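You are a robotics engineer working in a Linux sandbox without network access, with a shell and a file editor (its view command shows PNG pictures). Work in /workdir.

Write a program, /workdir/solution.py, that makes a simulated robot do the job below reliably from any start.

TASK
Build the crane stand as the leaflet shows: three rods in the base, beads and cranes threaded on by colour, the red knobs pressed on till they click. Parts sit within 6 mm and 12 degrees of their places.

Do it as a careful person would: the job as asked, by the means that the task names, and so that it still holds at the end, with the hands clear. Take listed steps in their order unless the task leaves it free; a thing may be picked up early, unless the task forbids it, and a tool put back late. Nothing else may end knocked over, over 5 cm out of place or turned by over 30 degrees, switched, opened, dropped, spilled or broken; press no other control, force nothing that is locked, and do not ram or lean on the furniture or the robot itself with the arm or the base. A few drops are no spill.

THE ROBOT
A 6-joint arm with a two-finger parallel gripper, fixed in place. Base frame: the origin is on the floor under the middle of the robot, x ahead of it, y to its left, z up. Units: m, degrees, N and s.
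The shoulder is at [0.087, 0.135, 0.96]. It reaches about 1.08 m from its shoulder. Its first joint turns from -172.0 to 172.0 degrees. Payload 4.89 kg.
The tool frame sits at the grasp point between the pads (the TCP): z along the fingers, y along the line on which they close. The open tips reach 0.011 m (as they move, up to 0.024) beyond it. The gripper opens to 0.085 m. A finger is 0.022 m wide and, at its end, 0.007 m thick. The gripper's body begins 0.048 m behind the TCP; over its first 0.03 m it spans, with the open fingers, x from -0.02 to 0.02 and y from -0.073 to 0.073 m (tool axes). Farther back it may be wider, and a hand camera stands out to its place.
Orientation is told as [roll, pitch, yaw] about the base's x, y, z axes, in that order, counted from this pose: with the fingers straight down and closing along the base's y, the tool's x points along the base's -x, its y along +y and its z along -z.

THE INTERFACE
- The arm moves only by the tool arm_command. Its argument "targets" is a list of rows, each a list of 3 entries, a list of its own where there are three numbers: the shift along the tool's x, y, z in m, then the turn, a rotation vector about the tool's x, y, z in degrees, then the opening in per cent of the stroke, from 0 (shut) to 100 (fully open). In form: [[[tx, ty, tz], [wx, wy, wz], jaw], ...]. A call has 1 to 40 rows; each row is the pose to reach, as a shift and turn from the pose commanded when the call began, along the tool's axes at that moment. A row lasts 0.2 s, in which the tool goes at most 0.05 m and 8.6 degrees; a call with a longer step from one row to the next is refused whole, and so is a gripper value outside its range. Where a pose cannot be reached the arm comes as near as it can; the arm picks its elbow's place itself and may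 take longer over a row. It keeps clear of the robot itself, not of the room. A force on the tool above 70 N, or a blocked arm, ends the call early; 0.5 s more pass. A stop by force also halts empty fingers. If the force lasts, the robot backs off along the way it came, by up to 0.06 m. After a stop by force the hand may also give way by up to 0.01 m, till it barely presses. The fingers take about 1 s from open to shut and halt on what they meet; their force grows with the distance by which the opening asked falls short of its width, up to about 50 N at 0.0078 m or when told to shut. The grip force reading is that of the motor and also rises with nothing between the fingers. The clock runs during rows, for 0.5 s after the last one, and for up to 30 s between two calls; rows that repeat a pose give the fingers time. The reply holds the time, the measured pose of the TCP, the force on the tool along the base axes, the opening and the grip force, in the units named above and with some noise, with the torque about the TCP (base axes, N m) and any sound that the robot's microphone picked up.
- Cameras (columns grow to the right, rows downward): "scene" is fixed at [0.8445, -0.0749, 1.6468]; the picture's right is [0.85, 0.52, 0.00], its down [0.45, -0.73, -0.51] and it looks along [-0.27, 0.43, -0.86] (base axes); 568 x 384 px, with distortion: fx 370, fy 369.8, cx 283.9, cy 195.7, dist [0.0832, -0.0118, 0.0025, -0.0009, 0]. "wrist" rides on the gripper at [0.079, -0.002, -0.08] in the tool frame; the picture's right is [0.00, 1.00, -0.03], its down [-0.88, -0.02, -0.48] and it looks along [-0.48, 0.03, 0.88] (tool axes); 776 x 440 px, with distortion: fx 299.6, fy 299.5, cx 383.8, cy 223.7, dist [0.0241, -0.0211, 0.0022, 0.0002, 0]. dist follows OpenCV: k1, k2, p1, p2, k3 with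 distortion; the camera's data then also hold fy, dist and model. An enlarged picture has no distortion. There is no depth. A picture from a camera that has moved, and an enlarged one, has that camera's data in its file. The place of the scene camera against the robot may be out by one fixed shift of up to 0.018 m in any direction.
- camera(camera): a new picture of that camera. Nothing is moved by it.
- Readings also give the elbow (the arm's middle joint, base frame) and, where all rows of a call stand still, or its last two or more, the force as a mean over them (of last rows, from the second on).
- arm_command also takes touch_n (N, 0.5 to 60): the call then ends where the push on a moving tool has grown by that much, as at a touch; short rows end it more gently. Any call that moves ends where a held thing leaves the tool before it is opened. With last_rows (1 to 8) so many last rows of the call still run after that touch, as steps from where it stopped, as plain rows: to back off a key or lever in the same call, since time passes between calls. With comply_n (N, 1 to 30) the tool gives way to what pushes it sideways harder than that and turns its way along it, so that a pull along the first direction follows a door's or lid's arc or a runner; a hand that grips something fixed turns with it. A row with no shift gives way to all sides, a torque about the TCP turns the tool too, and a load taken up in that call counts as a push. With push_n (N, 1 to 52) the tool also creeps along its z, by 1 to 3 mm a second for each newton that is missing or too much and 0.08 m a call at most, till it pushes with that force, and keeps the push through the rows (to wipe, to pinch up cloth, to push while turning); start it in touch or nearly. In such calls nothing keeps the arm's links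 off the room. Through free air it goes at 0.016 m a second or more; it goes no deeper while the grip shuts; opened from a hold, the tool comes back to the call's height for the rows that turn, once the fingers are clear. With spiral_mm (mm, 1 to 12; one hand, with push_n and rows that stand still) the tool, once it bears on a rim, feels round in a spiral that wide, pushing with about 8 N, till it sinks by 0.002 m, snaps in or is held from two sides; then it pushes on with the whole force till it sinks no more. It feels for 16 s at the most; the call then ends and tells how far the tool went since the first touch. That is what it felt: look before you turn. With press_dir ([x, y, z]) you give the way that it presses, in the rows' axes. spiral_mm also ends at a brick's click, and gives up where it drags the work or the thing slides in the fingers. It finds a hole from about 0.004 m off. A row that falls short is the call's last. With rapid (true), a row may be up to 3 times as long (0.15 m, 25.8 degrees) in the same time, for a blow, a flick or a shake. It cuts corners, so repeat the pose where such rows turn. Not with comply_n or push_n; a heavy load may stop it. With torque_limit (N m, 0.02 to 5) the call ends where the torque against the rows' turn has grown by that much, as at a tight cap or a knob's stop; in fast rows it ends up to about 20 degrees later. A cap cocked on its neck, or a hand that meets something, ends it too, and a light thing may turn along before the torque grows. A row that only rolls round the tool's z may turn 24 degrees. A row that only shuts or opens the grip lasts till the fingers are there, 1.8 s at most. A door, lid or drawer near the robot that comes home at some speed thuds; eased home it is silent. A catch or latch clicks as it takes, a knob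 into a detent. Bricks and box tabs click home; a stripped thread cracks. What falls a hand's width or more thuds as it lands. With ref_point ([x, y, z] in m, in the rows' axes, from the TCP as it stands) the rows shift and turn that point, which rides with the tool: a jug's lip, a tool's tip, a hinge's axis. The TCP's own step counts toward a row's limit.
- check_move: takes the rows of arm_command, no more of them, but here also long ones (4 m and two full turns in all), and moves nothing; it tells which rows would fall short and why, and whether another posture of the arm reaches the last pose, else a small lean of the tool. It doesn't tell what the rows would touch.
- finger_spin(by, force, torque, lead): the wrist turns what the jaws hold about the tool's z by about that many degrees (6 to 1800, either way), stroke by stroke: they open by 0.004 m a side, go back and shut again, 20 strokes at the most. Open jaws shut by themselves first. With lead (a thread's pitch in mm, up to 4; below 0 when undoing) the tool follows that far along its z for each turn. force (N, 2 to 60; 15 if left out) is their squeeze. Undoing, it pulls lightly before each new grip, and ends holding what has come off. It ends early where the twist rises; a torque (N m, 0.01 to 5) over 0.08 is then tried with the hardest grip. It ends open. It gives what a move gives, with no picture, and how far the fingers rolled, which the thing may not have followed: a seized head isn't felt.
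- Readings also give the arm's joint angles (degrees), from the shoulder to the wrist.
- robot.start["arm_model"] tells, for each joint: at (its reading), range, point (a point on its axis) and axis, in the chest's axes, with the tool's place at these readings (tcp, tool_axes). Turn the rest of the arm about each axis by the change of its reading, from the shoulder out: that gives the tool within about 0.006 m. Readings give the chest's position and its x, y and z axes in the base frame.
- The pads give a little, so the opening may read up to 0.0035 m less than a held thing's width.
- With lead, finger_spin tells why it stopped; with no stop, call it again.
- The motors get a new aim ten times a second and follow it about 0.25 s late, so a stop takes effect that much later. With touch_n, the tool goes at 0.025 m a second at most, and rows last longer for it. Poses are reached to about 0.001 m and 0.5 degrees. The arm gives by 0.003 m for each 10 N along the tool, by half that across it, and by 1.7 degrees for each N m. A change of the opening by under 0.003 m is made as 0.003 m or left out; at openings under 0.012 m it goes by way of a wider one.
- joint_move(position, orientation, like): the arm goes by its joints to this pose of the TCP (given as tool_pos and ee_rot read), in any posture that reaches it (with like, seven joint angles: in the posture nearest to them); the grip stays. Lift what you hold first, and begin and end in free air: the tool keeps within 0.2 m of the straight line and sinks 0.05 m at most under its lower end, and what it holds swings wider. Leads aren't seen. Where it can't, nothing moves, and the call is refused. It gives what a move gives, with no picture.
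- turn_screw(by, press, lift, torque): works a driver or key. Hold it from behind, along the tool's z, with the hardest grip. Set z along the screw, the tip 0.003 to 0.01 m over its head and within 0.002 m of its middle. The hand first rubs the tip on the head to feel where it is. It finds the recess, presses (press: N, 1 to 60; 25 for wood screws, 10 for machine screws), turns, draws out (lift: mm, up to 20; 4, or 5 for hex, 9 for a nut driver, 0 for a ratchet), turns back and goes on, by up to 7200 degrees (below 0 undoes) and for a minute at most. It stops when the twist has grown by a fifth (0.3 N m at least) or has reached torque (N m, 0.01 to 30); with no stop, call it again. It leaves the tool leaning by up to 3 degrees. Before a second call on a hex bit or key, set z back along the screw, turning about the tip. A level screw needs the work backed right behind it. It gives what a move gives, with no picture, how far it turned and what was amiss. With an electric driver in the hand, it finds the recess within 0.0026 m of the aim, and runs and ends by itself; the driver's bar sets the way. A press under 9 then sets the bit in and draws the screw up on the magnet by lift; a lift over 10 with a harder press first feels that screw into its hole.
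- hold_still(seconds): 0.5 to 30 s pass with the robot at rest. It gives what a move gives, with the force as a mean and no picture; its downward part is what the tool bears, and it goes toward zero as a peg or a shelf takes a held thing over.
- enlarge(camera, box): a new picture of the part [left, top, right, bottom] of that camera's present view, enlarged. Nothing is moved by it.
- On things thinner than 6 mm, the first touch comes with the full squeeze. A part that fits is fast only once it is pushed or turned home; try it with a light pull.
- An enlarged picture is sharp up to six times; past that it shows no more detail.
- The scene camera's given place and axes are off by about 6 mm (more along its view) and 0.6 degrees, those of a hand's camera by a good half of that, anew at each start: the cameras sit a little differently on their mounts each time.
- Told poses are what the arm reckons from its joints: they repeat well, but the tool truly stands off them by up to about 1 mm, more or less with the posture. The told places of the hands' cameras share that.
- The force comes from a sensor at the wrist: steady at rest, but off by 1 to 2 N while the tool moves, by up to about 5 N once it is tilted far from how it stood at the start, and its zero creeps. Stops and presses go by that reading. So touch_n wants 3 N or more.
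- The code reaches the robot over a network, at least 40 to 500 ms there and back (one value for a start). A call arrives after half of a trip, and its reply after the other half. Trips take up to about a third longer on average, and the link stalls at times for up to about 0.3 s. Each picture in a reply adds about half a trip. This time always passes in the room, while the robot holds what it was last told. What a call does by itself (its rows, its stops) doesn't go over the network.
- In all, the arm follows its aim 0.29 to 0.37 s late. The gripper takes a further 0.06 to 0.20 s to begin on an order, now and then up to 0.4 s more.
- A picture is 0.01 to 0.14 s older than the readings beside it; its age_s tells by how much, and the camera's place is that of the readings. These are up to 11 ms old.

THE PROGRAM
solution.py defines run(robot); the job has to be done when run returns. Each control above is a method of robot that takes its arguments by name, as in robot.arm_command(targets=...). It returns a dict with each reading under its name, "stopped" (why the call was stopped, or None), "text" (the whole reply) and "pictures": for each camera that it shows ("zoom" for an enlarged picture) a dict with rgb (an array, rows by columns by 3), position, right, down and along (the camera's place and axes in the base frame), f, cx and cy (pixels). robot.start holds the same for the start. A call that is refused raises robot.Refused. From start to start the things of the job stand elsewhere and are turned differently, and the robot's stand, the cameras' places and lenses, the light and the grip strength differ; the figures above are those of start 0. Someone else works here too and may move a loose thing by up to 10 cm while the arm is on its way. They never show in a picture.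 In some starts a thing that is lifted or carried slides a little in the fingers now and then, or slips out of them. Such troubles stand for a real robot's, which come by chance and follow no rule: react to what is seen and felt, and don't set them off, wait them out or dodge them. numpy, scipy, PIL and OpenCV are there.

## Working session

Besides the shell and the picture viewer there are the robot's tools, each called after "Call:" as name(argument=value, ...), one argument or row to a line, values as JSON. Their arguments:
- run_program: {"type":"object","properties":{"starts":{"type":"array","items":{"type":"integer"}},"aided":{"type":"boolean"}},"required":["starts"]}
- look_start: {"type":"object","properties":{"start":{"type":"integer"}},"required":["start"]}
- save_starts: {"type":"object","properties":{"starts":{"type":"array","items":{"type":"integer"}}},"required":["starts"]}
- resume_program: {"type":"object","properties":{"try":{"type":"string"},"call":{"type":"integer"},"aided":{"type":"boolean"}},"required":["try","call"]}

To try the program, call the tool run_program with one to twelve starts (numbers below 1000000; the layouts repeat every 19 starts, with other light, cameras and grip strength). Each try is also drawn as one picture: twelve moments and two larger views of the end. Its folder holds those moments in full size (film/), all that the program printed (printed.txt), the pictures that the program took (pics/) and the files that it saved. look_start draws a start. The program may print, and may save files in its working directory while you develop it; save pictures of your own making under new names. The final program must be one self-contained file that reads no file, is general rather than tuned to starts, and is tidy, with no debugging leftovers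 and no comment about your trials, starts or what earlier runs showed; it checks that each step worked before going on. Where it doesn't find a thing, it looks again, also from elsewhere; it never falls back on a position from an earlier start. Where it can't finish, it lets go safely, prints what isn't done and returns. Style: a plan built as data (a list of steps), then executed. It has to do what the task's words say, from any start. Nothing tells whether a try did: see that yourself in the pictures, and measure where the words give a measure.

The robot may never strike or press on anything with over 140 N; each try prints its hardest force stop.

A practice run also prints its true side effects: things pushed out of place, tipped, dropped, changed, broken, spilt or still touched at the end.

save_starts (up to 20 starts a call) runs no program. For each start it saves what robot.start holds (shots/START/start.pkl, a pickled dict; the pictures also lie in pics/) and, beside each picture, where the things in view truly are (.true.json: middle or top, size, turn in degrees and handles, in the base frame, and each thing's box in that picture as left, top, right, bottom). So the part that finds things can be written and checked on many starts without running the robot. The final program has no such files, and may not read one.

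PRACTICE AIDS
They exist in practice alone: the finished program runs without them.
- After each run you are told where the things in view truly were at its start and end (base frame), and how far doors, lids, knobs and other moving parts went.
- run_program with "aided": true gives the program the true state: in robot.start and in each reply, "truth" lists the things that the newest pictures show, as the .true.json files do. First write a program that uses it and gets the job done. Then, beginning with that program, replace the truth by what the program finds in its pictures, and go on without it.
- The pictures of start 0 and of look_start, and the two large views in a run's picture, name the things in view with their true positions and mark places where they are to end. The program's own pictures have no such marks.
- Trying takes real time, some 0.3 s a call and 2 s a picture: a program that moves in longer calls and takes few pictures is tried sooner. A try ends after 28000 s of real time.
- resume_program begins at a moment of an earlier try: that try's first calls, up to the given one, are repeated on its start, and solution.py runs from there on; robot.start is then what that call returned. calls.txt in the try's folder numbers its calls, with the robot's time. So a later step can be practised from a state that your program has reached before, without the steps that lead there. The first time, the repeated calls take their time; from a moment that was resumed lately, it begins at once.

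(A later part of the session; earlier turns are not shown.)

View /workdir/runs/046_start2069/film.png

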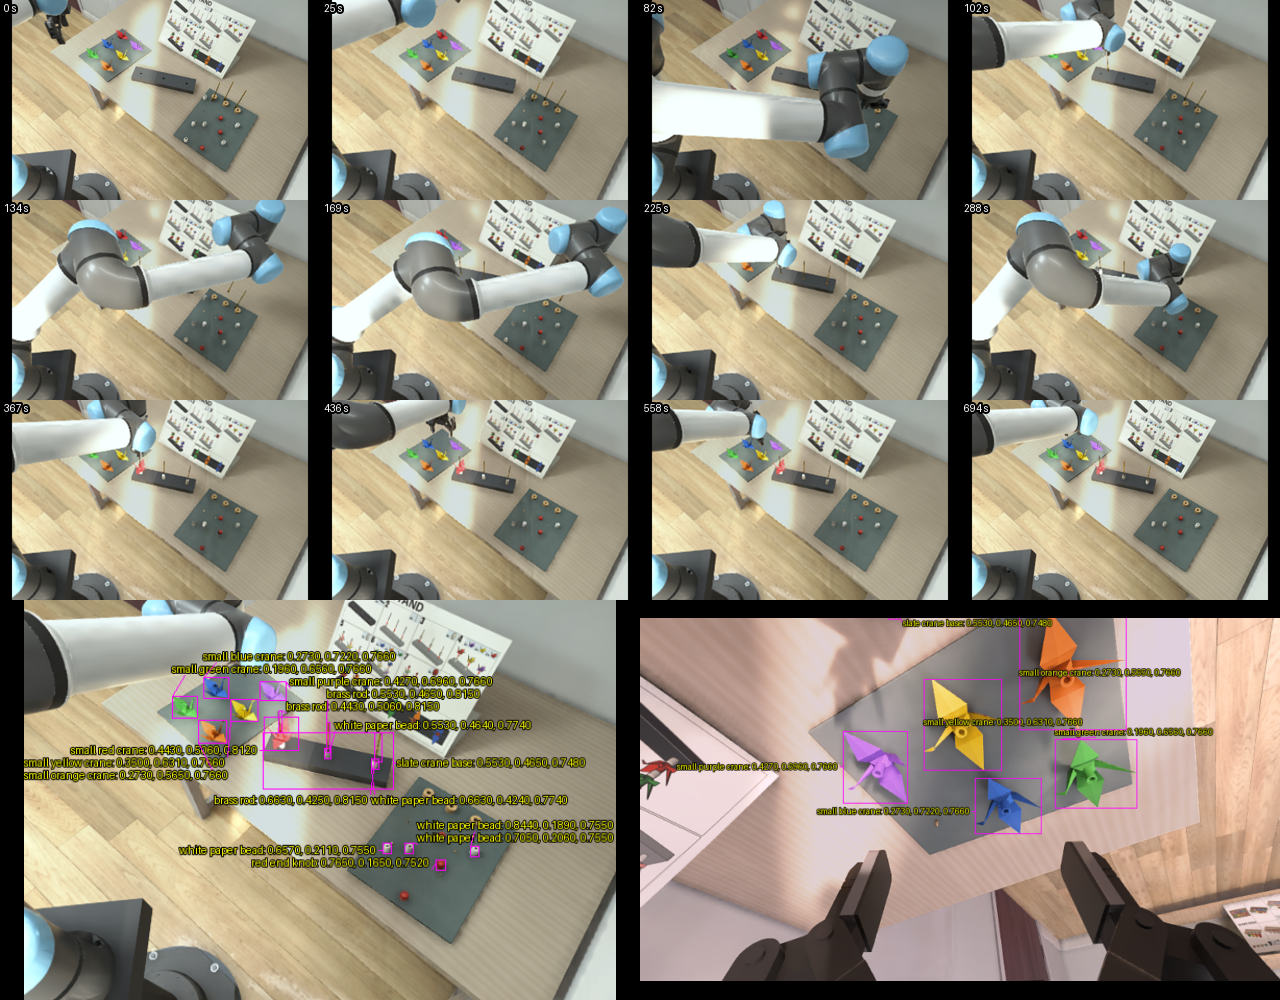

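```bash
cd /workdir && cp solution.py /tmp/final_046.py && cp -r src /tmp/src_v12 && cat src/h_plan.py
```

```text
# ---------------------------------------------------------------- choosing grips

# The point of a standing part's axis that is gripped (mm below its top), how far the
# fingertips reach past it at the most, and by how much the fingers squeeze.
GRIPS = {"rod": (18, 14, 3.6), "bead": (9.4, 11, 3.2), "crane": (4.5, 5, 2), "knob": (6.5, 9, 3)}
CRANE_LIMBS = [(0, 36, 23), (0, -36, 23), (-31, 0, 33), (27, 0, 31)]
STEEPEST_TILT, DETOUR_COST, EASY_REACH = 62, 120, 0.9


@dataclass
class Grip:
    """The hand on a part, which takes up `span` between the open fingers. It also holds when
    it stops short by the slack. A skewed part turns as the fingers close, so its place is lost."""
    cost: float
    place: np.ndarray
    hand: np.ndarray
    span: float
    slack: float
    skewed: bool = False

    def held(self, hand):
        """The part's place in the tool frame once the pads have centred it."""
        place = inverse(hand) @ self.place
        axis = place[:3, 2]
        return place if self.skewed else pose(place[:3, 3] * (1, 0, 1),
                                              swing(axis, axis * (1, 0, 1)) @ place[:3, :3])


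@dataclass
class Grasp:
    """A grip with a free way in; `aside` is where the part must be set down for a better one."""
    cost: float
    part: Part
    grip: Grip
    opening: float
    entry: np.ndarray
    aside: np.ndarray = None


@dataclass
class Shove:
    """The shut fingers come in from `entry` and push from `start` by way of `hand` to `end`."""
    cost: float
    hand: np.ndarray = None
    entry: np.ndarray = None
    start: np.ndarray = None
    end: np.ndarray = None


@dataclass
class Stance:
    """How the hand holds a part over a post; `hand` has the part's lower end at the origin."""
    cost: float
    hand: np.ndarray
    drop: float
    views: list


def top_grips(part):
    """Grips that come from the part's upper end."""
    sort = part.sort
    below, deepest, _ = np.multiply(GRIPS[sort.kind], MM)
    height = sort.length - below
    for side, tilt in itertools.product(range(0, 360, 15), (0, -10, 10, -20, 20, -30, 30, -42, 42)):
        askew = abs(wrap(2 * side)) / 2 if sort.kind == "crane" else 0
        cos, sin, _ = heading(abs(tilt))
        bite = min(deepest - 2.5 * MM * ramp(askew, 15, 45), (height - (3 + 11 * sin) * MM) / cos)
        hand = pose(height * UP, hand_axes(side, tilt)) @ pose((bite - finger_reach(sort.width)) * UP)
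        yield Grip(0.3 * abs(tilt) + 0.5 * askew, part.place, part.place @ hand, sort.width,
                   min(bite - MM, 7 * MM))


def low_tips(spot, side, depth, tilts=(0, 20, -20, 32, -32, 45, -45, 56, 70)):
    """Poses of the fingertips at a spot, tilted more or less, with their edge this far below it."""
    for tilt in tilts:
        cos, sin, _ = heading(abs(tilt))
        ahead = np.clip(depth / np.tan(np.radians(2 * abs(tilt) + 1)), -depth, 11 * MM * cos)
        yield pose(spot + np.sign(tilt) * (11 * MM * cos - ahead) * heading(side)
                   + (11 * MM * sin - depth) * UP, hand_axes(side, tilt))


def side_grips(crane):
    """Grips on a crane's tube that come in flat; shallow ones stay clear of the neck and the tail."""
    sort, depth = crane.sort, GRIPS["crane"][0] * MM
    for side, short in itertools.product(range(0, 360, 15), (0, 2.5)):
        for tips in low_tips((sort.length - depth) * UP, side, depth, (55, -55, 67, -67, 78, -78, 89, -89)):
            yield Grip(0.3 * angle_between(tips[:3, 2], -UP) + 10 * short, crane.place,
                       crane.place @ tips @ pose(-(finger_reach(sort.width) + short * MM) * UP),
                       sort.width, 3 * MM)


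def round_grips(part):
    """Grips on a bead or knob in any position, with the fingertips close to what it rests on."""
    sort = part.sort
    places = [part.place] + [part.place @ sort.end_over_end] * (sort.kind == "bead")
    spot = apply(part.place, sort.length / 2 * UP)
    depth = min(spot[2] - part.lowest - 1.5 * MM, 9 * MM)
    for place, swerve, nudge in itertools.product(places, range(0, 360, 15), (0, 6, -6)):
        side = bearing(place[:3, 2]) + swerve
        for tips in low_tips(spot + nudge * MM * heading(side), side, depth):
            skew = abs(angle_between(tips[:3, 1], place[:3, 2]) - 90)
            yield Grip(2 * abs(nudge) + 0.2 * min(skew, 90 - skew), place,
                       tips @ pose(-finger_reach(sort.width) * UP),
                       np.dot(heading(skew * (skew > 10)), (sort.width, sort.length, 0)),
                       depth + 2 * MM - 0.3 * sort.width, bool(skew > 10))


def rod_grips(rod, cloud):
    """Grips on a fallen rod, which is so thin that the fingertips go down until they touch.
    Fingers that straddle it at an angle swing it into line, if no points are in its way."""
    sort = rod.sort
    for rank, share in enumerate((0.7, 0.55, 0.85, 0.4, 0.25)):
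        spot = apply(rod.place, share * sort.length * UP)
        depth, near = min(spot[2] - rod.lowest + 2.5 * MM, 9 * MM), cloud[norm(cloud - spot) < 0.14]
        for swerve in (0, 20, -20, 35, -35, 48, -48):
            sweep = [pose(spot) @ turn(UP, swerve * t) @ pose(-spot) @ rod.place for t in (0.3, 0.65, 1)]
            if swerve and any((cdist(apply(place, sort.skin), near) < 3 * MM).any() for place in sweep):
                continue
            cos, sin, _ = heading(abs(swerve))
            for side in bearing(sweep[-1][:3, 2]) + np.array([0, 180]):
                for tips in low_tips(spot, side, depth):
                    yield Grip(4 * rank + 7 * abs(swerve), sweep[-1],
                               tips @ pose(-finger_reach(sort.width) * UP),
                               (sort.width + 14 * MM * sin) / cos, depth + 2 * MM - 0.3 * sort.width)


def pushing_hands(scale):
    """(cost, the hand's pose on a crane) with the shut fingertips at a wing, the tail or the neck.
    The narrow sides of the pads push most exactly."""
    limbs = (((0, 42, 18), 0), ((0, -42, 18), 0), ((-31, 0, 26), 15), ((27, 0, 24), 15))
    for (spot, cost), lean, swerve, roll in itertools.product(
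            limbs, (20, 45, 60, 72), (0, 30, -30, 60, -60), (90, -90, 0, 180)):
        spot = np.multiply(spot, MM * scale)
        tips = pose(spot) @ turn(UP, bearing(spot) + swerve) @ turn(Y_AXIS, lean)
        yield (cost + abs(swerve) / 3 + 20 * (roll % 180 == 0),
               tips @ pose(axes=hand_axes(roll)) @ pose(-finger_reach(0) * UP))


def shoving_hands(part, spot, radius):
    """(cost, the way that the fingertips face, the way that they go, the hand) with the shut
    fingers at a spot of a part. Where they go askew, only their edge is behind the spot."""
    ends = np.array(list(itertools.product((-11, 11), (-7.5, 7.5), [0]))) * MM
    for side, lean, roll in itertools.product(range(0, 360, 15), (0, 25, 42, 55, 72), range(0, 360, 90)):
        side += round(bearing(part.place[:3, 2]))
        tips = turn(UP, side) @ turn(Y_AXIS, lean) @ pose(axes=hand_axes(roll))
        corners = apply(tips, ends)
        hand = shifted(tips @ pose(-finger_reach(0) * UP),
                       np.r_[spot[:2], part.lowest + 4 * MM - corners[:, 2].min()])
        for face, skew in itertools.product(range(side, side + 360, 90), (0, 1, -1)):
            edge = heading(face + 90)
            if lean or not roll:
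                yield (8 * abs(skew), heading(face), (face + 30 * skew) % 360,
                       shifted(hand, skew * ((corners @ edge).max() - radius / 2) * edge))


class Planner:
    """Chooses grips that are free and in reach both where a part lies and where it goes."""

    def __init__(self, pilot):
        self.pilot, self.bench, self.arm = pilot, pilot.bench, pilot.arm
        self.kinematics = pilot.kinematics
        self.tried = []

    def awkwardness(self, hand):
        roll = self.kinematics.solve(hand)[0][0, 5]
        change = norm(turn_vector(self.arm.aim[:3, :3].T @ hand[:3, :3]))
        nearby = norm((self.arm.aim - hand)[:2, 3]) < 0.1
        return (0.3 * angle_between(hand[:3, 2], -UP) + 0.03 * abs(roll) + 0.05 * change * nearby
                + 500 * self.pilot.overreach(hand))

    def stance(self, load, post):
        """The best way to bring a part (in the tool frame) down on a post, or None."""
        bench, sort = self.bench, load.sort
        unseen = sort.kind == "rod" and not self.pilot.eye.sees(pose(), sort.width, load.place[:3, 3])
        if unseen or angle_between(load.place[:3, 2], -UP) > STEEPEST_TILT:
            return None
        entry, seat, rod = bench.entry(post), bench.seat(sort, post), bench.stacks[post][:1]
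        cloud = bench.obstacles(*rod)
        shaft = apply(rod[0].place, rod[0].sort.skin) if rod else np.zeros((0, 3))
        spins = [bearing(bench.base[:3, 0])] if sort.kind == "crane" else range(0, 360, 15)
        hands = [turn(UP, spin) @ inverse(load.place) for spin in spins]
        costs = [self.awkwardness(shifted(hand, entry)) for hand in hands]

        def is_clear(hand):
            return (self.pilot.clearance(hand, sort.width + 8 * MM, cloud) > 3.5 * MM
                    and self.pilot.clearance(hand, sort.width + 4 * MM, shaft) > 3.5 * MM)

        for k in np.argsort(costs):
            above, way = shifted(hands[k], entry + HOVER * UP), line_points(entry, seat, 3 * MM)
            if not self.kinematics.reaches([above, shifted(hands[k], seat)]):
                continue
            clear = list(itertools.takewhile(lambda p: is_clear(shifted(hands[k], p)), way))
            if len(clear) < min(len(way), 9):
                continue
            views = self.pilot.viewpoints(above, sort.width, entry, load)
            if views:
                drop = (clear[-1] - seat)[2]
                cost = costs[k] + (25 + drop / MM) * (sort.kind == "crane" and drop > 0)
                return Stance(cost, hands[k], drop, views)
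        return None

    def setdown(self, load, hand):
        """A pose that leans like this one and puts a held part on a clearing, or None.
        If the part is left lying, the hand must be able to come at it from its top end."""
        pilot, cloud, options = self.pilot, self.bench.obstacles(), []
        for (rank, spot), spin in itertools.product(enumerate(self.bench.clearings), range(0, 360, 30)):
            turned = turn(UP, spin) @ hand
            part = Part(load.sort, turned @ load.place)
            there = shifted(turned, self.bench.on_mat(spot) - np.r_[part.middle[:2], part.lowest])
            if self.kinematics.reaches(there):
                options.append((2 * rank + self.awkwardness(there), there))
        for _, there in sorted(options, key=lambda option: option[0]):
            part = Part(load.sort, there @ load.place)
            hands = [there, shifted(there, 0.06 * UP)]
            if not part.upright:
                hands.append(pose(part.middle + 0.02 * UP, hand_axes(bearing(-part.place[:3, 2]), 45)))
            axis = apply(part.place, line_points(0 * UP, load.sort.length * UP, 0.02))
            if (all(pilot.is_free(hand, 0.03, cloud) for hand in hands)
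                    and norm(axis[:, None] - cloud).min() > (0.06 if load.sort.kind == "crane" else 0.04)):
                return there
        return None

    def detour(self, load, hand, skewed=False):
        """(cost, pose) for setting a part down where it is easier to take, best of all upright."""
        upright, kind = inverse(load.place), load.sort.kind
        ways = [(0, upright)] * (kind != "rod")
        ways += [(30, upright @ turn(Y_AXIS, tip)) for tip in (90, -90)] * (kind != "crane")
        ways = [way for way in ways if not skewed and angle_between(way[1][:3, 2], -UP) < STEEPEST_TILT]
        for cost, leaning in ways + [(60, hand)]:
            there = self.setdown(load, leaning)
            if there is not None:
                return DETOUR_COST + cost, there
        return np.inf, None

    def way_in(self, grip, load, cloud):
        """(room, opening, the pose to come from): from above, or else along the fingers."""
        sort, hand, clearance = load.sort, grip.hand, self.pilot.clearance
        own = apply(grip.place, sort.skin)
        cloud = cloud[cloud[:, 2] > own[:, 2].min() + 2.5 * MM]

        def room_at(offset):
            there = shifted(hand, offset)
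            return min(clearance(there, opening, cloud), 3 * clearance(there, opening, own))

        for opening in grip.span + np.array([10, 7, 5]) * MM:
            room = room_at(0)
            if room > 6 * MM:
                break
        lowest = min(apply(hand, (x, 0, finger_reach(sort.width)))[2] for x in (-0.011, 0.011))
        above = (min(own[:, 2].max() - lowest, 0.035) + HOVER) * UP
        for back in above, 0.01 * UP - 0.07 * hand[:3, 2]:
            entry = shifted(hand, back)
            if room > MM and self.kinematics.reaches([shifted(entry, LIFT * UP), hand]):
                least = min(*map(room_at, line_points(0 * back, back, 0.01)),
                            *(clearance(shifted(entry, rise * UP), opening, cloud, load)
                              for rise in np.arange(0, 0.13, 0.015)))
                if least > np.clip(room / 2, MM, 4 * MM):
                    return least, opening, entry
        return 0.0, opening, hand

    def failures(self, hand):
        """How often a grip like this one has been tried in vain."""
        return sum(norm(apply(hand, 0.02 * UP) - apply(other, 0.02 * UP)) < 0.014
                   and abs(hand[:3, 1] @ other[:3, 1]) > 0.8 for other in self.tried)

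    def keeps_failing(self, part):
        """True after every second grip that has failed on a part that strayed."""
        return len(self.tried) % 3 == 2 and self.bench.has_strayed(part)

    def best_grasp(self, grips, part, post):
        sort, cloud, best = part.sort, self.bench.obstacles(part), None
        options = [(grip.cost + self.awkwardness(grip.hand) + 200 * self.failures(grip.hand), grip)
                   for grip in grips if self.kinematics.reaches(grip.hand)]
        for cost, grip in sorted(options, key=lambda option: option[0] + 200 * option[1].skewed):
            limit = best.cost - 4 if best else np.inf
            if cost + DETOUR_COST * grip.skewed > limit:
                continue
            load = Part(sort, grip.held(grip.hand))
            room, opening, entry = self.way_in(grip, load, cloud)
            cost += 6 * max(7 - room / MM, 0)
            if room < MM or cost > limit:
                continue
            stance = None if grip.skewed else self.stance(load, post)
            if not stance and cost + DETOUR_COST > limit:
                continue
            extra, aside = (stance.cost, None) if stance else self.detour(load, grip.hand, grip.skewed)
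            if cost + extra < limit:
                best = Grasp(cost + extra, part, grip, opening, entry, aside)
        return best

    def grasp(self, part, post):
        """The best way to take a part that is to go on a post, or None."""
        kind = part.sort.kind
        grasp = self.best_grasp(top_grips(part), part, post) if kind == "crane" or part.upright else None
        others = (rod_grips(part, self.bench.obstacles(part)) if kind == "rod"
                  else side_grips(part) if kind == "crane" else round_grips(part))
        return grasp or self.best_grasp(others, part, post)

    def press(self, knob):
        """The pose in which the shut fingertips rest on a knob, or None."""
        top, cloud = apply(knob.place, knob.sort.length * UP), self.bench.obstacles(knob)
        for tilt, side in itertools.product((0, -8, -16, -28), (0, 45, -45, 90, -90)):
            tips = pose(top, hand_axes(bearing(self.kinematics.hub - top) + side, tilt))
            hand = tips @ pose((-9 * MM * (tilt != 0), 0, -finger_reach(0)))
            if all(self.pilot.is_free(shifted(hand, rise * UP), 0, cloud) for rise in (0, 0.03)):
                return hand
        return None

    def stroke(self, crane, angle):
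        """Poses in which the shut fingers come in, push a crane round its rod by as much
        of an angle as there is room for, and leave; or None."""
        pilot, cloud, best = self.pilot, self.bench.obstacles(crane), (np.inf, None)
        own = apply(crane.place, crane.sort.shape.surface(MM))

        def carried(hand, degrees, back=0.0):
            return crane.place @ turn(UP, np.sign(angle) * degrees) @ hand @ pose(-back * UP)

        def is_free(hand):
            return self.kinematics.reaches(hand) and pilot.clearance(hand, 0, cloud) > 4 * MM

        options = [(cost + self.awkwardness(carried(hand, 0)), hand)
                   for cost, hand in pushing_hands(self.bench.scale)]
        for cost, hand in sorted(options, key=lambda option: option[0]):
            if cost > best[0] or not self.kinematics.reaches(carried(hand, -25)):
                continue
            touch = next((a for a in range(0, -50, -1) if pilot.clearance(carried(hand, a), 0, own) > 0), 0)
            backs = np.linspace(0.05, 0, 9)
            poses = [carried(hand, touch - 8, back) for back in backs]
            if not touch or pilot.clearance(poses[-1], 0, own) < 2 * MM or not all(map(is_free, poses)):
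                continue
            turns = list(itertools.takewhile(lambda a: is_free(carried(hand, touch + a)),
                                             line_points([-6], [abs(angle) + 2.5], 2.5)[:, 0]))
            if turns and turns[-1] > 3:
                poses += [carried(hand, touch + a) for a in turns + turns[-1:] * 2]
                poses += [carried(hand, touch + turns[-1] - 8, back) for back in [0, *backs[::-1]]]
                if cost + abs(angle) - turns[-1] < best[0] and self.kinematics.reaches(poses):
                    best = cost + abs(angle) - turns[-1], poses
        return best[1]

    def rake(self, crane):
        """(pose, way down, way in) for the shut fingertips to press a wing, the tail or the neck
        of a far crane to the table and to draw it nearer; or None."""
        bench, cloud = self.bench, self.bench.obstacles(crane)
        outward = (crane.middle - self.kinematics.hub) * (1, 1, 0)
        if norm(outward) < EASY_REACH:
            return None
        limbs = apply(crane.place, bench.mm(np.array(CRANE_LIMBS)))
        down, inward = -0.07 * UP, -0.06 * unit(outward)
        for limb, swerve in itertools.product(limbs[np.argsort(limbs @ outward)[:2]], range(-40, 41, 10)):
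            for tips in low_tips(np.r_[limb[:2], bench.table] - down, bearing(outward) + swerve, 0):
                above = tips @ pose(-finger_reach(0) * UP)
                stops = [shifted(above, way) for way in (0 * UP, 0.75 * down, 0.75 * down + inward)]
                if not self.failures(above) and all(self.pilot.is_free(stop, 0, cloud) for stop in stops):
                    return above, down, inward
        return None

    def shove(self, part):
        """How the shut fingers can push a part toward open ground, or None."""
        bench, clearance, is_rod = self.bench, self.pilot.clearance, part.sort.kind == "rod"
        spot, radius = part.place[:3, 3] if is_rod else part.middle, part.sort.width / (2 - is_rod)
        cloud, own = bench.obstacles(part, wingspan=0.75), apply(part.place, part.sort.skin)
        walls = cloud[(cloud[:, 2] > part.lowest + 4 * MM) & (norm(cloud - spot) < 0.3)]
        everything, best = bench.obstacles(), Shove(np.inf)

        @lru_cache
        def gains(direction):
            """How much better the part is placed after each 5 mm that it can go."""
            way = spot + np.arange(0, 0.061, 0.005)[:, None] * heading(direction)
            room = cdist(way, walls).min(1, initial=1)
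            openness = (cdist(way[:, :2], walls[:, :2]) - (walls[:, 2] - spot[2]) / 2).min(1, initial=0.03)
            too_far = np.maximum(norm((way - self.kinematics.hub)[:, :2]) - EASY_REACH, 0)
            merit = (openness + 0.15 * norm(way - spot) - 0.02 * bench.over_base(way, 2) - too_far / 2) / MM
            return (merit - merit[0])[np.cumprod(room > min(room[0], radius) - MM) > 0]

        def is_free(hand):
            return clearance(hand, 0, cloud) > 1.5 * MM

        def is_way_in(entry, start):
            return self.pilot.is_free(entry, 0, everything) and all(
                is_free(hand) and clearance(hand, 0, own) > 0 for hand in straight(start, entry, 0.007))

        options = [(cost + self.awkwardness(hand) / 2 + 200 * self.failures(hand), face, direction, hand)
                   for cost, face, direction, hand in shoving_hands(part, spot, radius)
                   if gains(direction).max() > 4 and self.kinematics.reaches(hand)]
        for cost, face, direction, hand in sorted(options, key=lambda o: o[0] - gains(o[2]).max()):
            if cost - gains(direction).max() > best.cost - 5 or not is_free(shifted(hand, -0.015 * face)):
                continue
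            run_up = heading(direction) if part.sort.kind == "crane" else face
            behind = [shifted(hand, -back * run_up) for back in np.arange(0.01, 0.08, 0.003)]
            start = next((there for there in behind if clearance(there, 0, own) > 3 * MM), hand)
            way = [shifted(start, 0.005 * k * heading(direction)) for k in range(14)]
            gain = gains(direction)[:max(len(list(itertools.takewhile(is_free, way))) - 1, 1)]
            end = way[gain.argmax() + 1]
            for entry in shifted(start, 0.05 * UP), start @ pose(-0.1 * UP):
                if (gain.max() > max(4, cost - best.cost) and self.kinematics.reaches([start, end])
                        and is_way_in(entry, start)):
                    best = Shove(cost - gain.max() - 1, hand, entry, start, end)
        return None if best.hand is None else best


def focus(part):
    """The point of a part that matters for the grip."""
    return apply(part.place, part.sort.length * UP * (0.88 if part.sort.kind == "rod" else 0.6))
```

```bash
cd /workdir && cat dev/trace.py my/common.py my/mkresume.py tr.sh sum2.sh; ls runs/046_start2069 ; ls runs/046_start2069/pics | wc -l
```

```text
# ======== dev tracing
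import time as _time, pickle as _pickle, traceback as _tb
np.set_printoptions(precision=2, suppress=True, linewidth=200)
_T0=_time.time(); _N=[0]; _LOG=[]; _PICS=[]; _STATE={}
import builtins as _b
_F=[]
def _say(*a):
    if not _F: _F.append(open('trace.txt','w'))
    _b.print('[%d %.0fs]'%(_N[0],_time.process_time()),*a,flush=True,file=_F[0])
def print(t):
    _say('>>',t)
    if t.startswith('Stopped'): _say(_tb.format_exc())
    if t.startswith(('The','Stopped','Trace')): _b.print(t[-400:] if t.startswith('Trace') else t[:110])
def _d(A,B): return '%s %s'%((A-B)[:3,3]*1000,turn_vector(A[:3,:3]@B[:3,:3].T))
def _fit(f): return 'None' if f is None else 'score %.2f/%.2f at %s lean %.1f yaw %.1f'%(f.score,f.worst,f.place[:3,3]*1000,angle_between(f.place[:3,2],UP),bearing(f.place[:3,0]))
def _overlay(name,shape,place,pictures):
    ims=[]
    for p in pictures:
        im=p.rgb[:,:,::-1].copy(); m=Match(shape,p); m.lay(place)
        for q in m.pixels: cv2.circle(im,tuple(np.round(q*16).astype(int)),14,(255,0,255),-1,cv2.LINE_AA,4)
        ims.append(im)
    if ims: cv2.imwrite('ov_%03d_%s.jpg'%(_N[0],name.replace(' ','_')),np.hstack([i[:440] for i in ims]),[1,88])
def _hook(owner,name,after):
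    old=owner[name] if isinstance(owner,dict) else getattr(owner,name)
    def new(*a,**k):
        g=after(*a,**k); next(g); r=old(*a,**k)
        try: g.send(r)
        except StopIteration: pass
        return r
    owner.__setitem__(name,new) if isinstance(owner,dict) else setattr(owner,name,new)
def _h(owner,name): return lambda f:_hook(owner,name,f)
@_h(globals(),'fit_pads')
def _(*p):
    f=yield; _say('pads',_fit(f),turn_vector(f.place[:3,:3]))
@_h(globals(),'find_base')
def _(p,*a):
    f=yield; _say('base',_fit(f),f and f.scale)
@_h(globals(),'measure_part')
def _(part,pictures,*a):
    f=yield; _say('  measure',part.sort.name,_fit(f),'moved',f and (Part(part.sort,f.place).middle-part.middle)*1000)
    _overlay('m_'+part.sort.name,part.sort.shape,f.place if f else part.place,pictures)
@_h(globals(),'find_bore')
def _(k,p):
    o=k.place; r=yield
    if not k.upright or o is not k.place: _say('    bore',r,'FLIP'*(o is not k.place))
@_h(globals(),'measure_shape')
def _(shape,hue,guess,pictures,reach):
    f=yield; _say('    shape',_fit(f),'moved',(f.place-guess)[:3,3]*1000); _overlay('shape',shape,f.place,pictures)
@_h(Scout,'fit_in_place')
def _(s,part,pictures,*a):
    old=part.place; r=yield; f=r or _STATE['fit']; _say('  inplace',part.sort.name,r is not None,'%.2f/%.2f'%(f.score,f.worst),_d(f.place,old)); _overlay('in_'+part.sort.name,part.sort.shape,f.place,pictures)
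@_h(Eye,'take')
def _(s,*a):
    p=yield; _PICS[:]=[p]
@_h(globals(),'refine')
def _(*a,**k):
    _STATE['fit']=yield; _STATE.setdefault('all',[]).append(_STATE['fit'])
@_h(globals(),'fit_in_hand')
def _(load,picture):
    _STATE['all']=[]; L=load.place; r=yield; ax=L[:3,2]; F=np.array([np.cross(Y_AXIS,ax),Y_AXIS,ax]); d=F@(r-L)[:3,3]*1000
    _say('  load','NONE' if r is L else 'SLID' if norm(d)>1.5 else 'kept',load.sort.name,'%.2f'%max(f.score for f in _STATE['all']),d,F@turn_vector(r[:3,:3]@L[:3,:3].T)); _overlay('load',load.sort.shape,picture.hand@r,[picture])
@_h(Builder,'set_down')
def _(s,*a):
    yield; p=s.bench.loose[-1]; _say('  set down',p.sort.name,p.middle*1000,'lean %.0f'%angle_between(p.place[:3,2],UP),'height %.1f'%((p.lowest-s.bench.table)*1000))
@_h(Planner,'stroke')
def _(s,crane,angle):
    r=yield; _say('  stroke',crane.sort.name,'%.1f'%angle,r and (len(r),s.kinematics.solve(r[8])[0][0].round()))
@_h(Planner,'shove')
def _(s,p):
    r=yield; _say('>>  shove',p.sort.name,apply(inverse(s.bench.base),p.middle)*1000,r and 'lean %d by %s'%(angle_between(r.hand[:3,2],-UP),(r.end-r.start)[:3,3]@s.bench.base[:3,:3]*1000))
@_h(Planner,'rake')
def _(s,p):
    r=yield; _say('>>  rake',p.sort.name,p.middle*1000,r and 'lean %d'%(angle_between(r[0][:3,2],-UP)))
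@_h(Scout,'read_colours')
def _(s):
    _say('colours',(yield))
@_h(Scout,'register')
def _(s,pictures,centre,*a,**k):
    yield; _say('register',centre,' '.join('%s%d%s'%(k[:3],len(s.known(v)),'*'*sum(not p.upright for p in s.known(v))+'?'*sum(not p.sure for p in s.known(v) if k!='peg')) for k,v in s.bench.sorts.items() if s.unbuilt(v) and k not in('peg','ring')))
    ims=[]
    for p in pictures[:3]:
        im=p.rgb[:440,:,::-1].copy()
        for part in s.bench.loose:
            m=Match(part.sort.shape,p); m.lay(part.place,120)
            for q in m.pixels: im[min(int(q[1]+.5),439),int(q[0]+.5)]=(255,0,255)
        ims.append(im)
    cv2.imwrite('ov_%03d_reg.jpg'%_N[0],np.hstack(ims),[1,92])
@_h(Builder,'do')
def _(s,step):
    _say('STEP',step); yield
@_h(Builder,'take')
def _(s,g):
    h=g.grip.hand; _say('  take cost %.0f tilt %.0f skew %.0f open %.1f'%(g.cost,angle_between(h[:3,2],-UP)*np.sign(h[2,0]+1e-9),g.grip.skewed,g.opening*1000),'aside' if g.aside is not None else '','in',(g.entry-h)[:3,3].round(3)*1000,'q',s.arm.kinematics.solve(h)[0][0].round()); yield
    _say('  taken gap %.2f width %.2f'%(s.arm.gap*1000,g.part.sort.width*1000))
@_h(Pilot,'low_way')
def _(s,post,load):
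    r=yield; _say('  low way',len(r),r and (r[-1]-s.arm.aim)[:3,3]*1000,'grip',s.arm.squeeze)
@_h(Builder,'lower')
def _(s,st,post,*a):
    r=yield; _say('  lower',r,a[0],'drop %.1f'%(st.drop*1000),'vs seat',((s.arm.at@s.load.place)[:3,3]-s.bench.seat(s.load.sort,post))*1000,'F',s.arm.force,'q',s.arm.kinematics.solve(s.arm.at)[0][0].round())
_STATES={}
def _dump(s):
    B=s.bench; f=lambda ps:[(p.sort.name,p.place,p.sure) for p in ps]
    _STATES[_N[0]]=(B.base,B.scale,B.leaflet,f(B.loose),[f(x) for x in B.stacks],B.clearings,B.extent,s.pilot.eye.mount,s.arm.aim,s.arm.gap)
    _pickle.dump(_STATES,open('states.pkl','wb'))
@_h(Builder,'choose')
def _(s,*a):
    _dump(s); yield
@_h(Scout,'register')
def _(s,*a,**k):
    yield; _dump(s)
class _Robot:
    def __init__(s,r): s.r=r; s.start=r.start; s.Refused=r.Refused
    def __getattr__(s,name):
        def call(**k):
            _N[0]+=1; r=getattr(s.r,name)(**k)
            e={a:b for a,b in r.items() if a not in('pictures','text')}
            e['pictures']={c:{a:b for a,b in p.items() if a!='rgb'} for c,p in r.get('pictures',{}).items()}
            _LOG.append((name,k,e))
            if r.get('stopped') or r.get('heard'): _say('    !',(r.get('stopped') or '')[:70],r.get('heard'),np.array(r.get('force')),np.array(r.get('tool_pos'))*1000)
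            return r
        return call
_run=run
def run(robot):
    _R=_Robot(robot)
    try: _run(_R)
    except Exception: print(_tb.format_exc())
    _say('END real %.0f s'%(_time.time()-_T0),_LOG[-1][2].get('clock'))
    if type(robot).__name__!='Replay': _pickle.dump((_R.start,_LOG),open('calls.pkl','wb'))
import glob,pickle,json,time,sys
_src=''.join(open(f).read() for f in sorted(glob.glob('/workdir/src/*.py')))
open('/tmp/allsrc.py','w').write(_src)
exec(compile(_src,'/tmp/allsrc.py','exec'))
np.set_printoptions(precision=2,suppress=True,linewidth=160)
def told(w): return pose(w['position'],Rotation.from_matrix(np.array([w['right'],w['down'],w['along']]).T).as_matrix())
def load(run):
    D=pickle.load(open(run+'/log.pkl','rb')); L=D['log'] if isinstance(D,dict) else D
    L=[l for l in L if not l.get('scene')]
    for l in L:
        if 'at' not in l: l['at']=pose(l['p'],l['R'])
    Ms=np.array([inverse(l['at'])@told(l['pic']) for l in L])
    mount=pose(Ms[:,:3,3].mean(0),Rotation.from_matrix(Ms[:,:3,:3]).mean().as_matrix())
    return L,mount
def mk(l,mount,true):
    hand=told(l['pic'])@inverse(mount); return Picture(l['pic'],hand@true,hand,l['gap'])
def draw(m,place,im=None,col=(0,0,255),k=1):
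    if im is None: im=cv2.resize(m.picture.rgb[:,:,::-1],None,fx=k,fy=k,interpolation=cv2.INTER_CUBIC)
    m.lay(place)
    for p,n,r in zip(m.pixels,m.normals,m.rim):
        cv2.circle(im,tuple(np.round(((p+.5)*k-.5)*16).astype(int)),12,col if r else (255,0,255),-1,cv2.LINE_AA,4)
    return im
def grid(ims,cols,out='/workdir/my/m.png',k=1):
    ims=[cv2.resize(i,None,fx=k,fy=k,interpolation=cv2.INTER_AREA) for i in ims]
    H=max(i.shape[0] for i in ims);W=max(i.shape[1] for i in ims)
    M=np.zeros(((len(ims)+cols-1)//cols*H,cols*W,3),np.uint8)
    for j,im in enumerate(ims): M[j//cols*H:j//cols*H+im.shape[0],j%cols*W:j%cols*W+im.shape[1]]=im if im.ndim==3 else im[...,None]
    cv2.imwrite(out,M)
def truth(n): return json.load(open(f'/workdir/shots/{n%19}/pics/000_scene.true.json'))['things']
import os
def calibrated(run):
    L,mount=load(run); N={l['name']:l for l in L}
    f='/tmp/cal_'+run.strip('/').split('_')[-1]+'.pkl'
    if not os.path.exists(f):
        P=[Picture(N[n]['pic'],mount,np.eye(4),N[n]['gap'] if N[n]['gap']>0.002 else -0.0013) for n in(('pads_open','pads_shut') if 'pads_open' in N else ('open','f20'))]
        pl=fit_pads(*P).place
        pickle.dump((inverse(pl)@mount,colour_cast(P[0],pl)),open(f,'wb'))
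    true,cast=pickle.load(open(f,'rb'))
    def mk(l):
        hand=told(l['pic'])@inverse(mount); return Picture(l['pic'],hand@true,hand,l['gap'],cast)
    return lambda *names:[mk(l) for l in L if l['name'] in names or (names[0].endswith('*') and l['name'].startswith(names[0][:-1]))]

class Run:
    """pictures of a traced run by call number"""
    def __init__(s,run):
        s.dir=run if '/' in run else glob.glob('/workdir/runs/'+run+'*')[0]
        s.start,s.L=pickle.load(open(s.dir+'/calls.pkl','rb'))
        files=[f for f in sorted(glob.glob(s.dir+'/pics/*.png'),key=lambda f:int(os.path.basename(f).split('_')[0])) if not os.path.basename(f).startswith('000_')]
        s.calls=[i+1 for i,(n,k,e) in enumerate(s.L) if e['pictures']]
        s.files=dict(zip(s.calls,files[-len(s.calls):])); s.state={}
        class R: pass
        r=R(); r.start=s.start; arm=Arm(r); s.eye=Eye(r,arm); s.arm=arm
        for i,(n,k,e) in enumerate(s.L):
            if 'tool_pos' in e: arm.note(e)
            s.state[i+1]=(arm.at,arm.gap)
        Ms=np.array([inverse(s.state[c][0])@told(s.shot(c,False)) for c in s.calls if s.L[c-1][1].get('camera')!='scene'])
        s.told=pose(Ms[:,:3,3].mean(0),Rotation.from_matrix(Ms[:,:3,:3]).mean().as_matrix())
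        if os.path.exists(s.dir+'/cal.pkl'):
            s.eye.mount,s.eye.cast=s.mount,s.cast=pickle.load(open(s.dir+'/cal.pkl','rb')); return
        first=[c for c in s.calls if s.L[c-1][0]=='camera'][0]
        cal=[c for c in s.calls if c<first][-2:]
        P=[Picture(s.shot(c),s.eye.told_mounts[0],pose(),s.state[c][1]) for c in cal]
        pl=fit_pads(*P).place; s.mount=inverse(pl)@s.eye.told_mounts[0]; s.cast=colour_cast(P[-1],pl)
        s.eye.mount,s.eye.cast=s.mount,s.cast
    def shot(s,c,rgb=True):
        d=dict(list(s.L[c-1][2]['pictures'].values())[0])
        if rgb: d['rgb']=cv2.imread(s.files[c])[:,:,::-1].copy()
        return d
    def __call__(s,*cs):
        out=[]
        for c in cs:
            d=s.shot(c); hand=told(d)@inverse(s.told); out.append(Picture(d,hand@s.mount,hand,s.state[c][1],s.cast))
        return out
    def before(s,c,n): return [k for k in s.calls if k<=c][-n:]
    def show(s,cs,cols=3,k=.66):
        ims=[]
        for c in cs:
            im=cv2.imread(s.files[c]); cv2.putText(im,str(c),(5,25),0,.9,(255,0,255),2); ims.append(im)
        grid(ims,cols,k=k)
def mock(n):
    """pilot on the true layout n (leaflet placed as in a surveyed layout)"""
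    S=pickle.load(open('/tmp/surv.pkl','rb')); st=pickle.load(open(f'/workdir/shots/{n}/start.pkl','rb'))
    class R: start=st
    arm=Arm(R); eye=Eye(R,arm); T=truth(n); tb=[t for t in T if 'base' in t['name']][0]
    base=pose([*tb['centre'][:2],tb['foot_top_z'][1]])@turn(UP,tb['yaw'])
    if base[:3,1]@base[:3,3]<0: base=base@turn(UP,180)
    b0,_,_,l0=S.get(n,S[0])
    if b0[:3,0]@l0[:3,0]<0: b0=b0@turn(UP,180)
    bench=Bench(base,tb['size'][0]/.3,l0 if n in S else base@inverse(b0)@l0)
    bench.extent=np.vstack([bench.extent]+[t['centre'] for t in T])
    return Pilot(arm,eye,bench),T
def build(bench,upto=6):
    for post in range(3):
        for nm in ['rod','bead','red crane','bead','blue crane','knob'][:upto]:
            s=bench.sorts[nm]; bench.stacks[post].append(Part(s,pose(bench.seat(s,post),bench.base[:3,:3])))
def truth_of(n):
    d=f'/workdir/shots/{n}/pics/'; T=json.load(open(d+'000_scene.true.json'))['things']
    for t in json.load(open(d+'000_wrist.true.json'))['things']:
        if not any(t['name']==u['name'] and norm(np.subtract(t['centre'],u['centre']))<.004 for u in T): T.append(t)
    return T
def bench_of(R):
    """bench as surveyed in a traced run (cached)"""
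    f='/tmp/bench_'+os.path.basename(R.dir)+'.pkl'
    if not os.path.exists(f):
        cs=[c for c in R.calls if R.L[c-1][0]=='camera'][:6]; P=R(*cs)
        centre=R.arm.kinematics.hub*(1,1,0)+0.72*unit((P[2].eye-R.arm.kinematics.hub)*(1,1,0))
        centre[2]=rough_level(P[:-1],centre)+11*MM; b=find_base(P[:-1],centre,0.45)
        exec(_src[_src.index('def leaning_plane'):_src.index('def find_leaflet')].replace('< 30','< 15'),globals())
        l=find_leaflet(P,b.place[2,3]-BASE_SIZE[2]*MM)
        pickle.dump((b.place@turn(UP,0 if b.place[:3,0]@l[:3,0]>0 else 180),b.scale,l),open(f,'wb'))
    return Bench(*pickle.load(open(f,'rb')))
def registers(R):
    """(call, centre) of the searches of a traced run"""
    import re
    f=R.dir+'/trace.txt'
    return [(int(m[1]),np.array(m[2].split(),float)) for m in re.finditer(r'\[(\d+) \d+s\] register \[(.*?)\]',open(f).read())]

def hand_cases(kind):
    for c in pickle.load(open('/tmp/hand.pkl','rb')):
        if c['name'].split()[-1]==kind:
            c['P']=[Picture(dict(d,rgb=cv2.imread(f)[:,:,::-1].copy()),cam,pose(),gap,cast) for f,d,cam,gap,cast in c['pics']]
            w=c['name'].split(); c['sort']=Sort(w[-1],c['scale'],w[0] if len(w)>1 else None); yield c

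def fallen_sets(pattern='019_*'):
    import re
    for d in sorted(glob.glob('/workdir/runs/'+pattern)):
        R=Run(d); bench=bench_of(R)
        for m in re.finditer(r'\[(\d+) \d+s\] register \[(.*?)\]',open(d+'/trace.txt').read()):
            if ',' in m[2]: yield os.path.basename(d),bench,R(*R.before(int(m[1]),3)),np.array(eval(m[2]))
        if '018_' in d: yield os.path.basename(d),bench,R(*R.calls[-3:]),bench.on_mat(bench.base[:3,3])

def restore(run,call=10**9):
    """pilot in the state that a traced run had at (or last before) a call"""
    d=glob.glob('/workdir/runs/'+run)[0]; S=pickle.load(open(d+'/states.pkl','rb')); st=pickle.load(open(d+'/calls.pkl','rb'))[0]
    base,scale,leaflet,loose,stacks,clear,extent,mount,aim,gap=S[max(k for k in S if k<=call)]
    class R: start=st
    arm=Arm(R); eye=Eye(R,arm); eye.mount=mount; arm.aim=arm.at=aim; arm.gap=gap; B=Bench(base,scale,leaflet)
    f=lambda ps:[Part(B.sorts[n],p,s) for n,p,s in ps]
    B.loose,B.stacks,B.clearings,B.extent=f(loose),[f(x) for x in stacks],clear,extent
    return Pilot(arm,eye,B)
"""mkresume.py RUN CALL NSTEPS: solution.py goes on from a traced state"""
from common import *
import base64,re,zlib
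run,call,n=sys.argv[1],int(sys.argv[2]),int(sys.argv[3]); d='/workdir/runs/'+run
S=pickle.load(open(d+'/states.pkl','rb')); R=Run(d); st=dict(R.start); st.pop('truth',None)
st['pictures']={'wrist':dict(st['pictures']['wrist'],rgb=np.zeros_like(st['pictures']['wrist']['rgb']))}
cols=eval(re.search(r'colours (.*)',open(d+'/trace.txt').read())[1]); k=max(k for k in S if k<=call); print('state of',k)
blob=base64.b64encode(zlib.compress(pickle.dumps((st,S[k],cols,R.cast)))).decode()
os.system('/workdir/build.sh')
open('/workdir/solution.py','a').write(f'''
def _run(robot):
    import base64,zlib
    robot.start,(base,scale,leaflet,loose,stacks,clear,extent,mount,aim,gap),cols,cast=_pickle.loads(zlib.decompress(base64.b64decode("{blob}")))
    arm=Arm(robot); eye=Eye(robot,arm); eye.mount,eye.cast=mount,cast; arm.note(robot.hold_still(seconds=.5)); arm.aim=arm.at; arm.opening=min(arm.gap,.085); B=Bench(base,scale,leaflet)
    _pickle.dump((mount,cast),open('cal.pkl','wb')); _say('colours',cols); _say('base score',scale)
    f=lambda ps:[Part(B.sorts[n],p,s) for n,p,s in ps]
    B.loose,B.stacks,B.clearings,B.extent=f(loose),[f(x) for x in stacks],clear,extent
    b=Builder(Pilot(arm,eye,B)); plan=make_plan(cols); i=[i for i,s in enumerate(plan) if s.action=='put'][len(B.built)]
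    {(sys.argv+['pass'])[4]}
    for s in plan[i:i+{n}]: b.do(s)
    print('The steps are done')
''')
#!/bin/bash
# tr.sh RUN from to [grep]
awk -F'[][ ]' -v a=${2:-0} -v b=${3:-99999} '!/^\[/ || ($2>=a && $2<=b)' runs/$1/trace.txt | grep -E "${4:-.}" | sed -E 's/: the force on the tool changed by as much as was aske? None//; s/ +/ /g' | cut -c1-${5:-125}
#!/bin/bash
for d in runs/$1_*; do echo "== $(basename $d) $(grep -o "colours.*" $d/trace.txt | tr -d "',[]" | cut -c9-) snaps $(grep -c snap $d/trace.txt) strokes $(grep -c 'stroke ' $d/trace.txt)"; grep -E '>>|DROP|set down|SLID|FLIP|Error' $d/trace.txt | grep -v 'on purpose\|is built\.' | sed -E 's/ +/ /g; s/\.[0-9]+//g' | cut -c1-110 | awk '{k=$0; sub(/^\[[0-9]+ [0-9]+s\]/,"",k); if(k==p){n++}else{if(n)print "   x"n+1; n=0; print}; p=k}'; done
calls.txt
film
film.png
pics
printed.txt
solution.py
216
```

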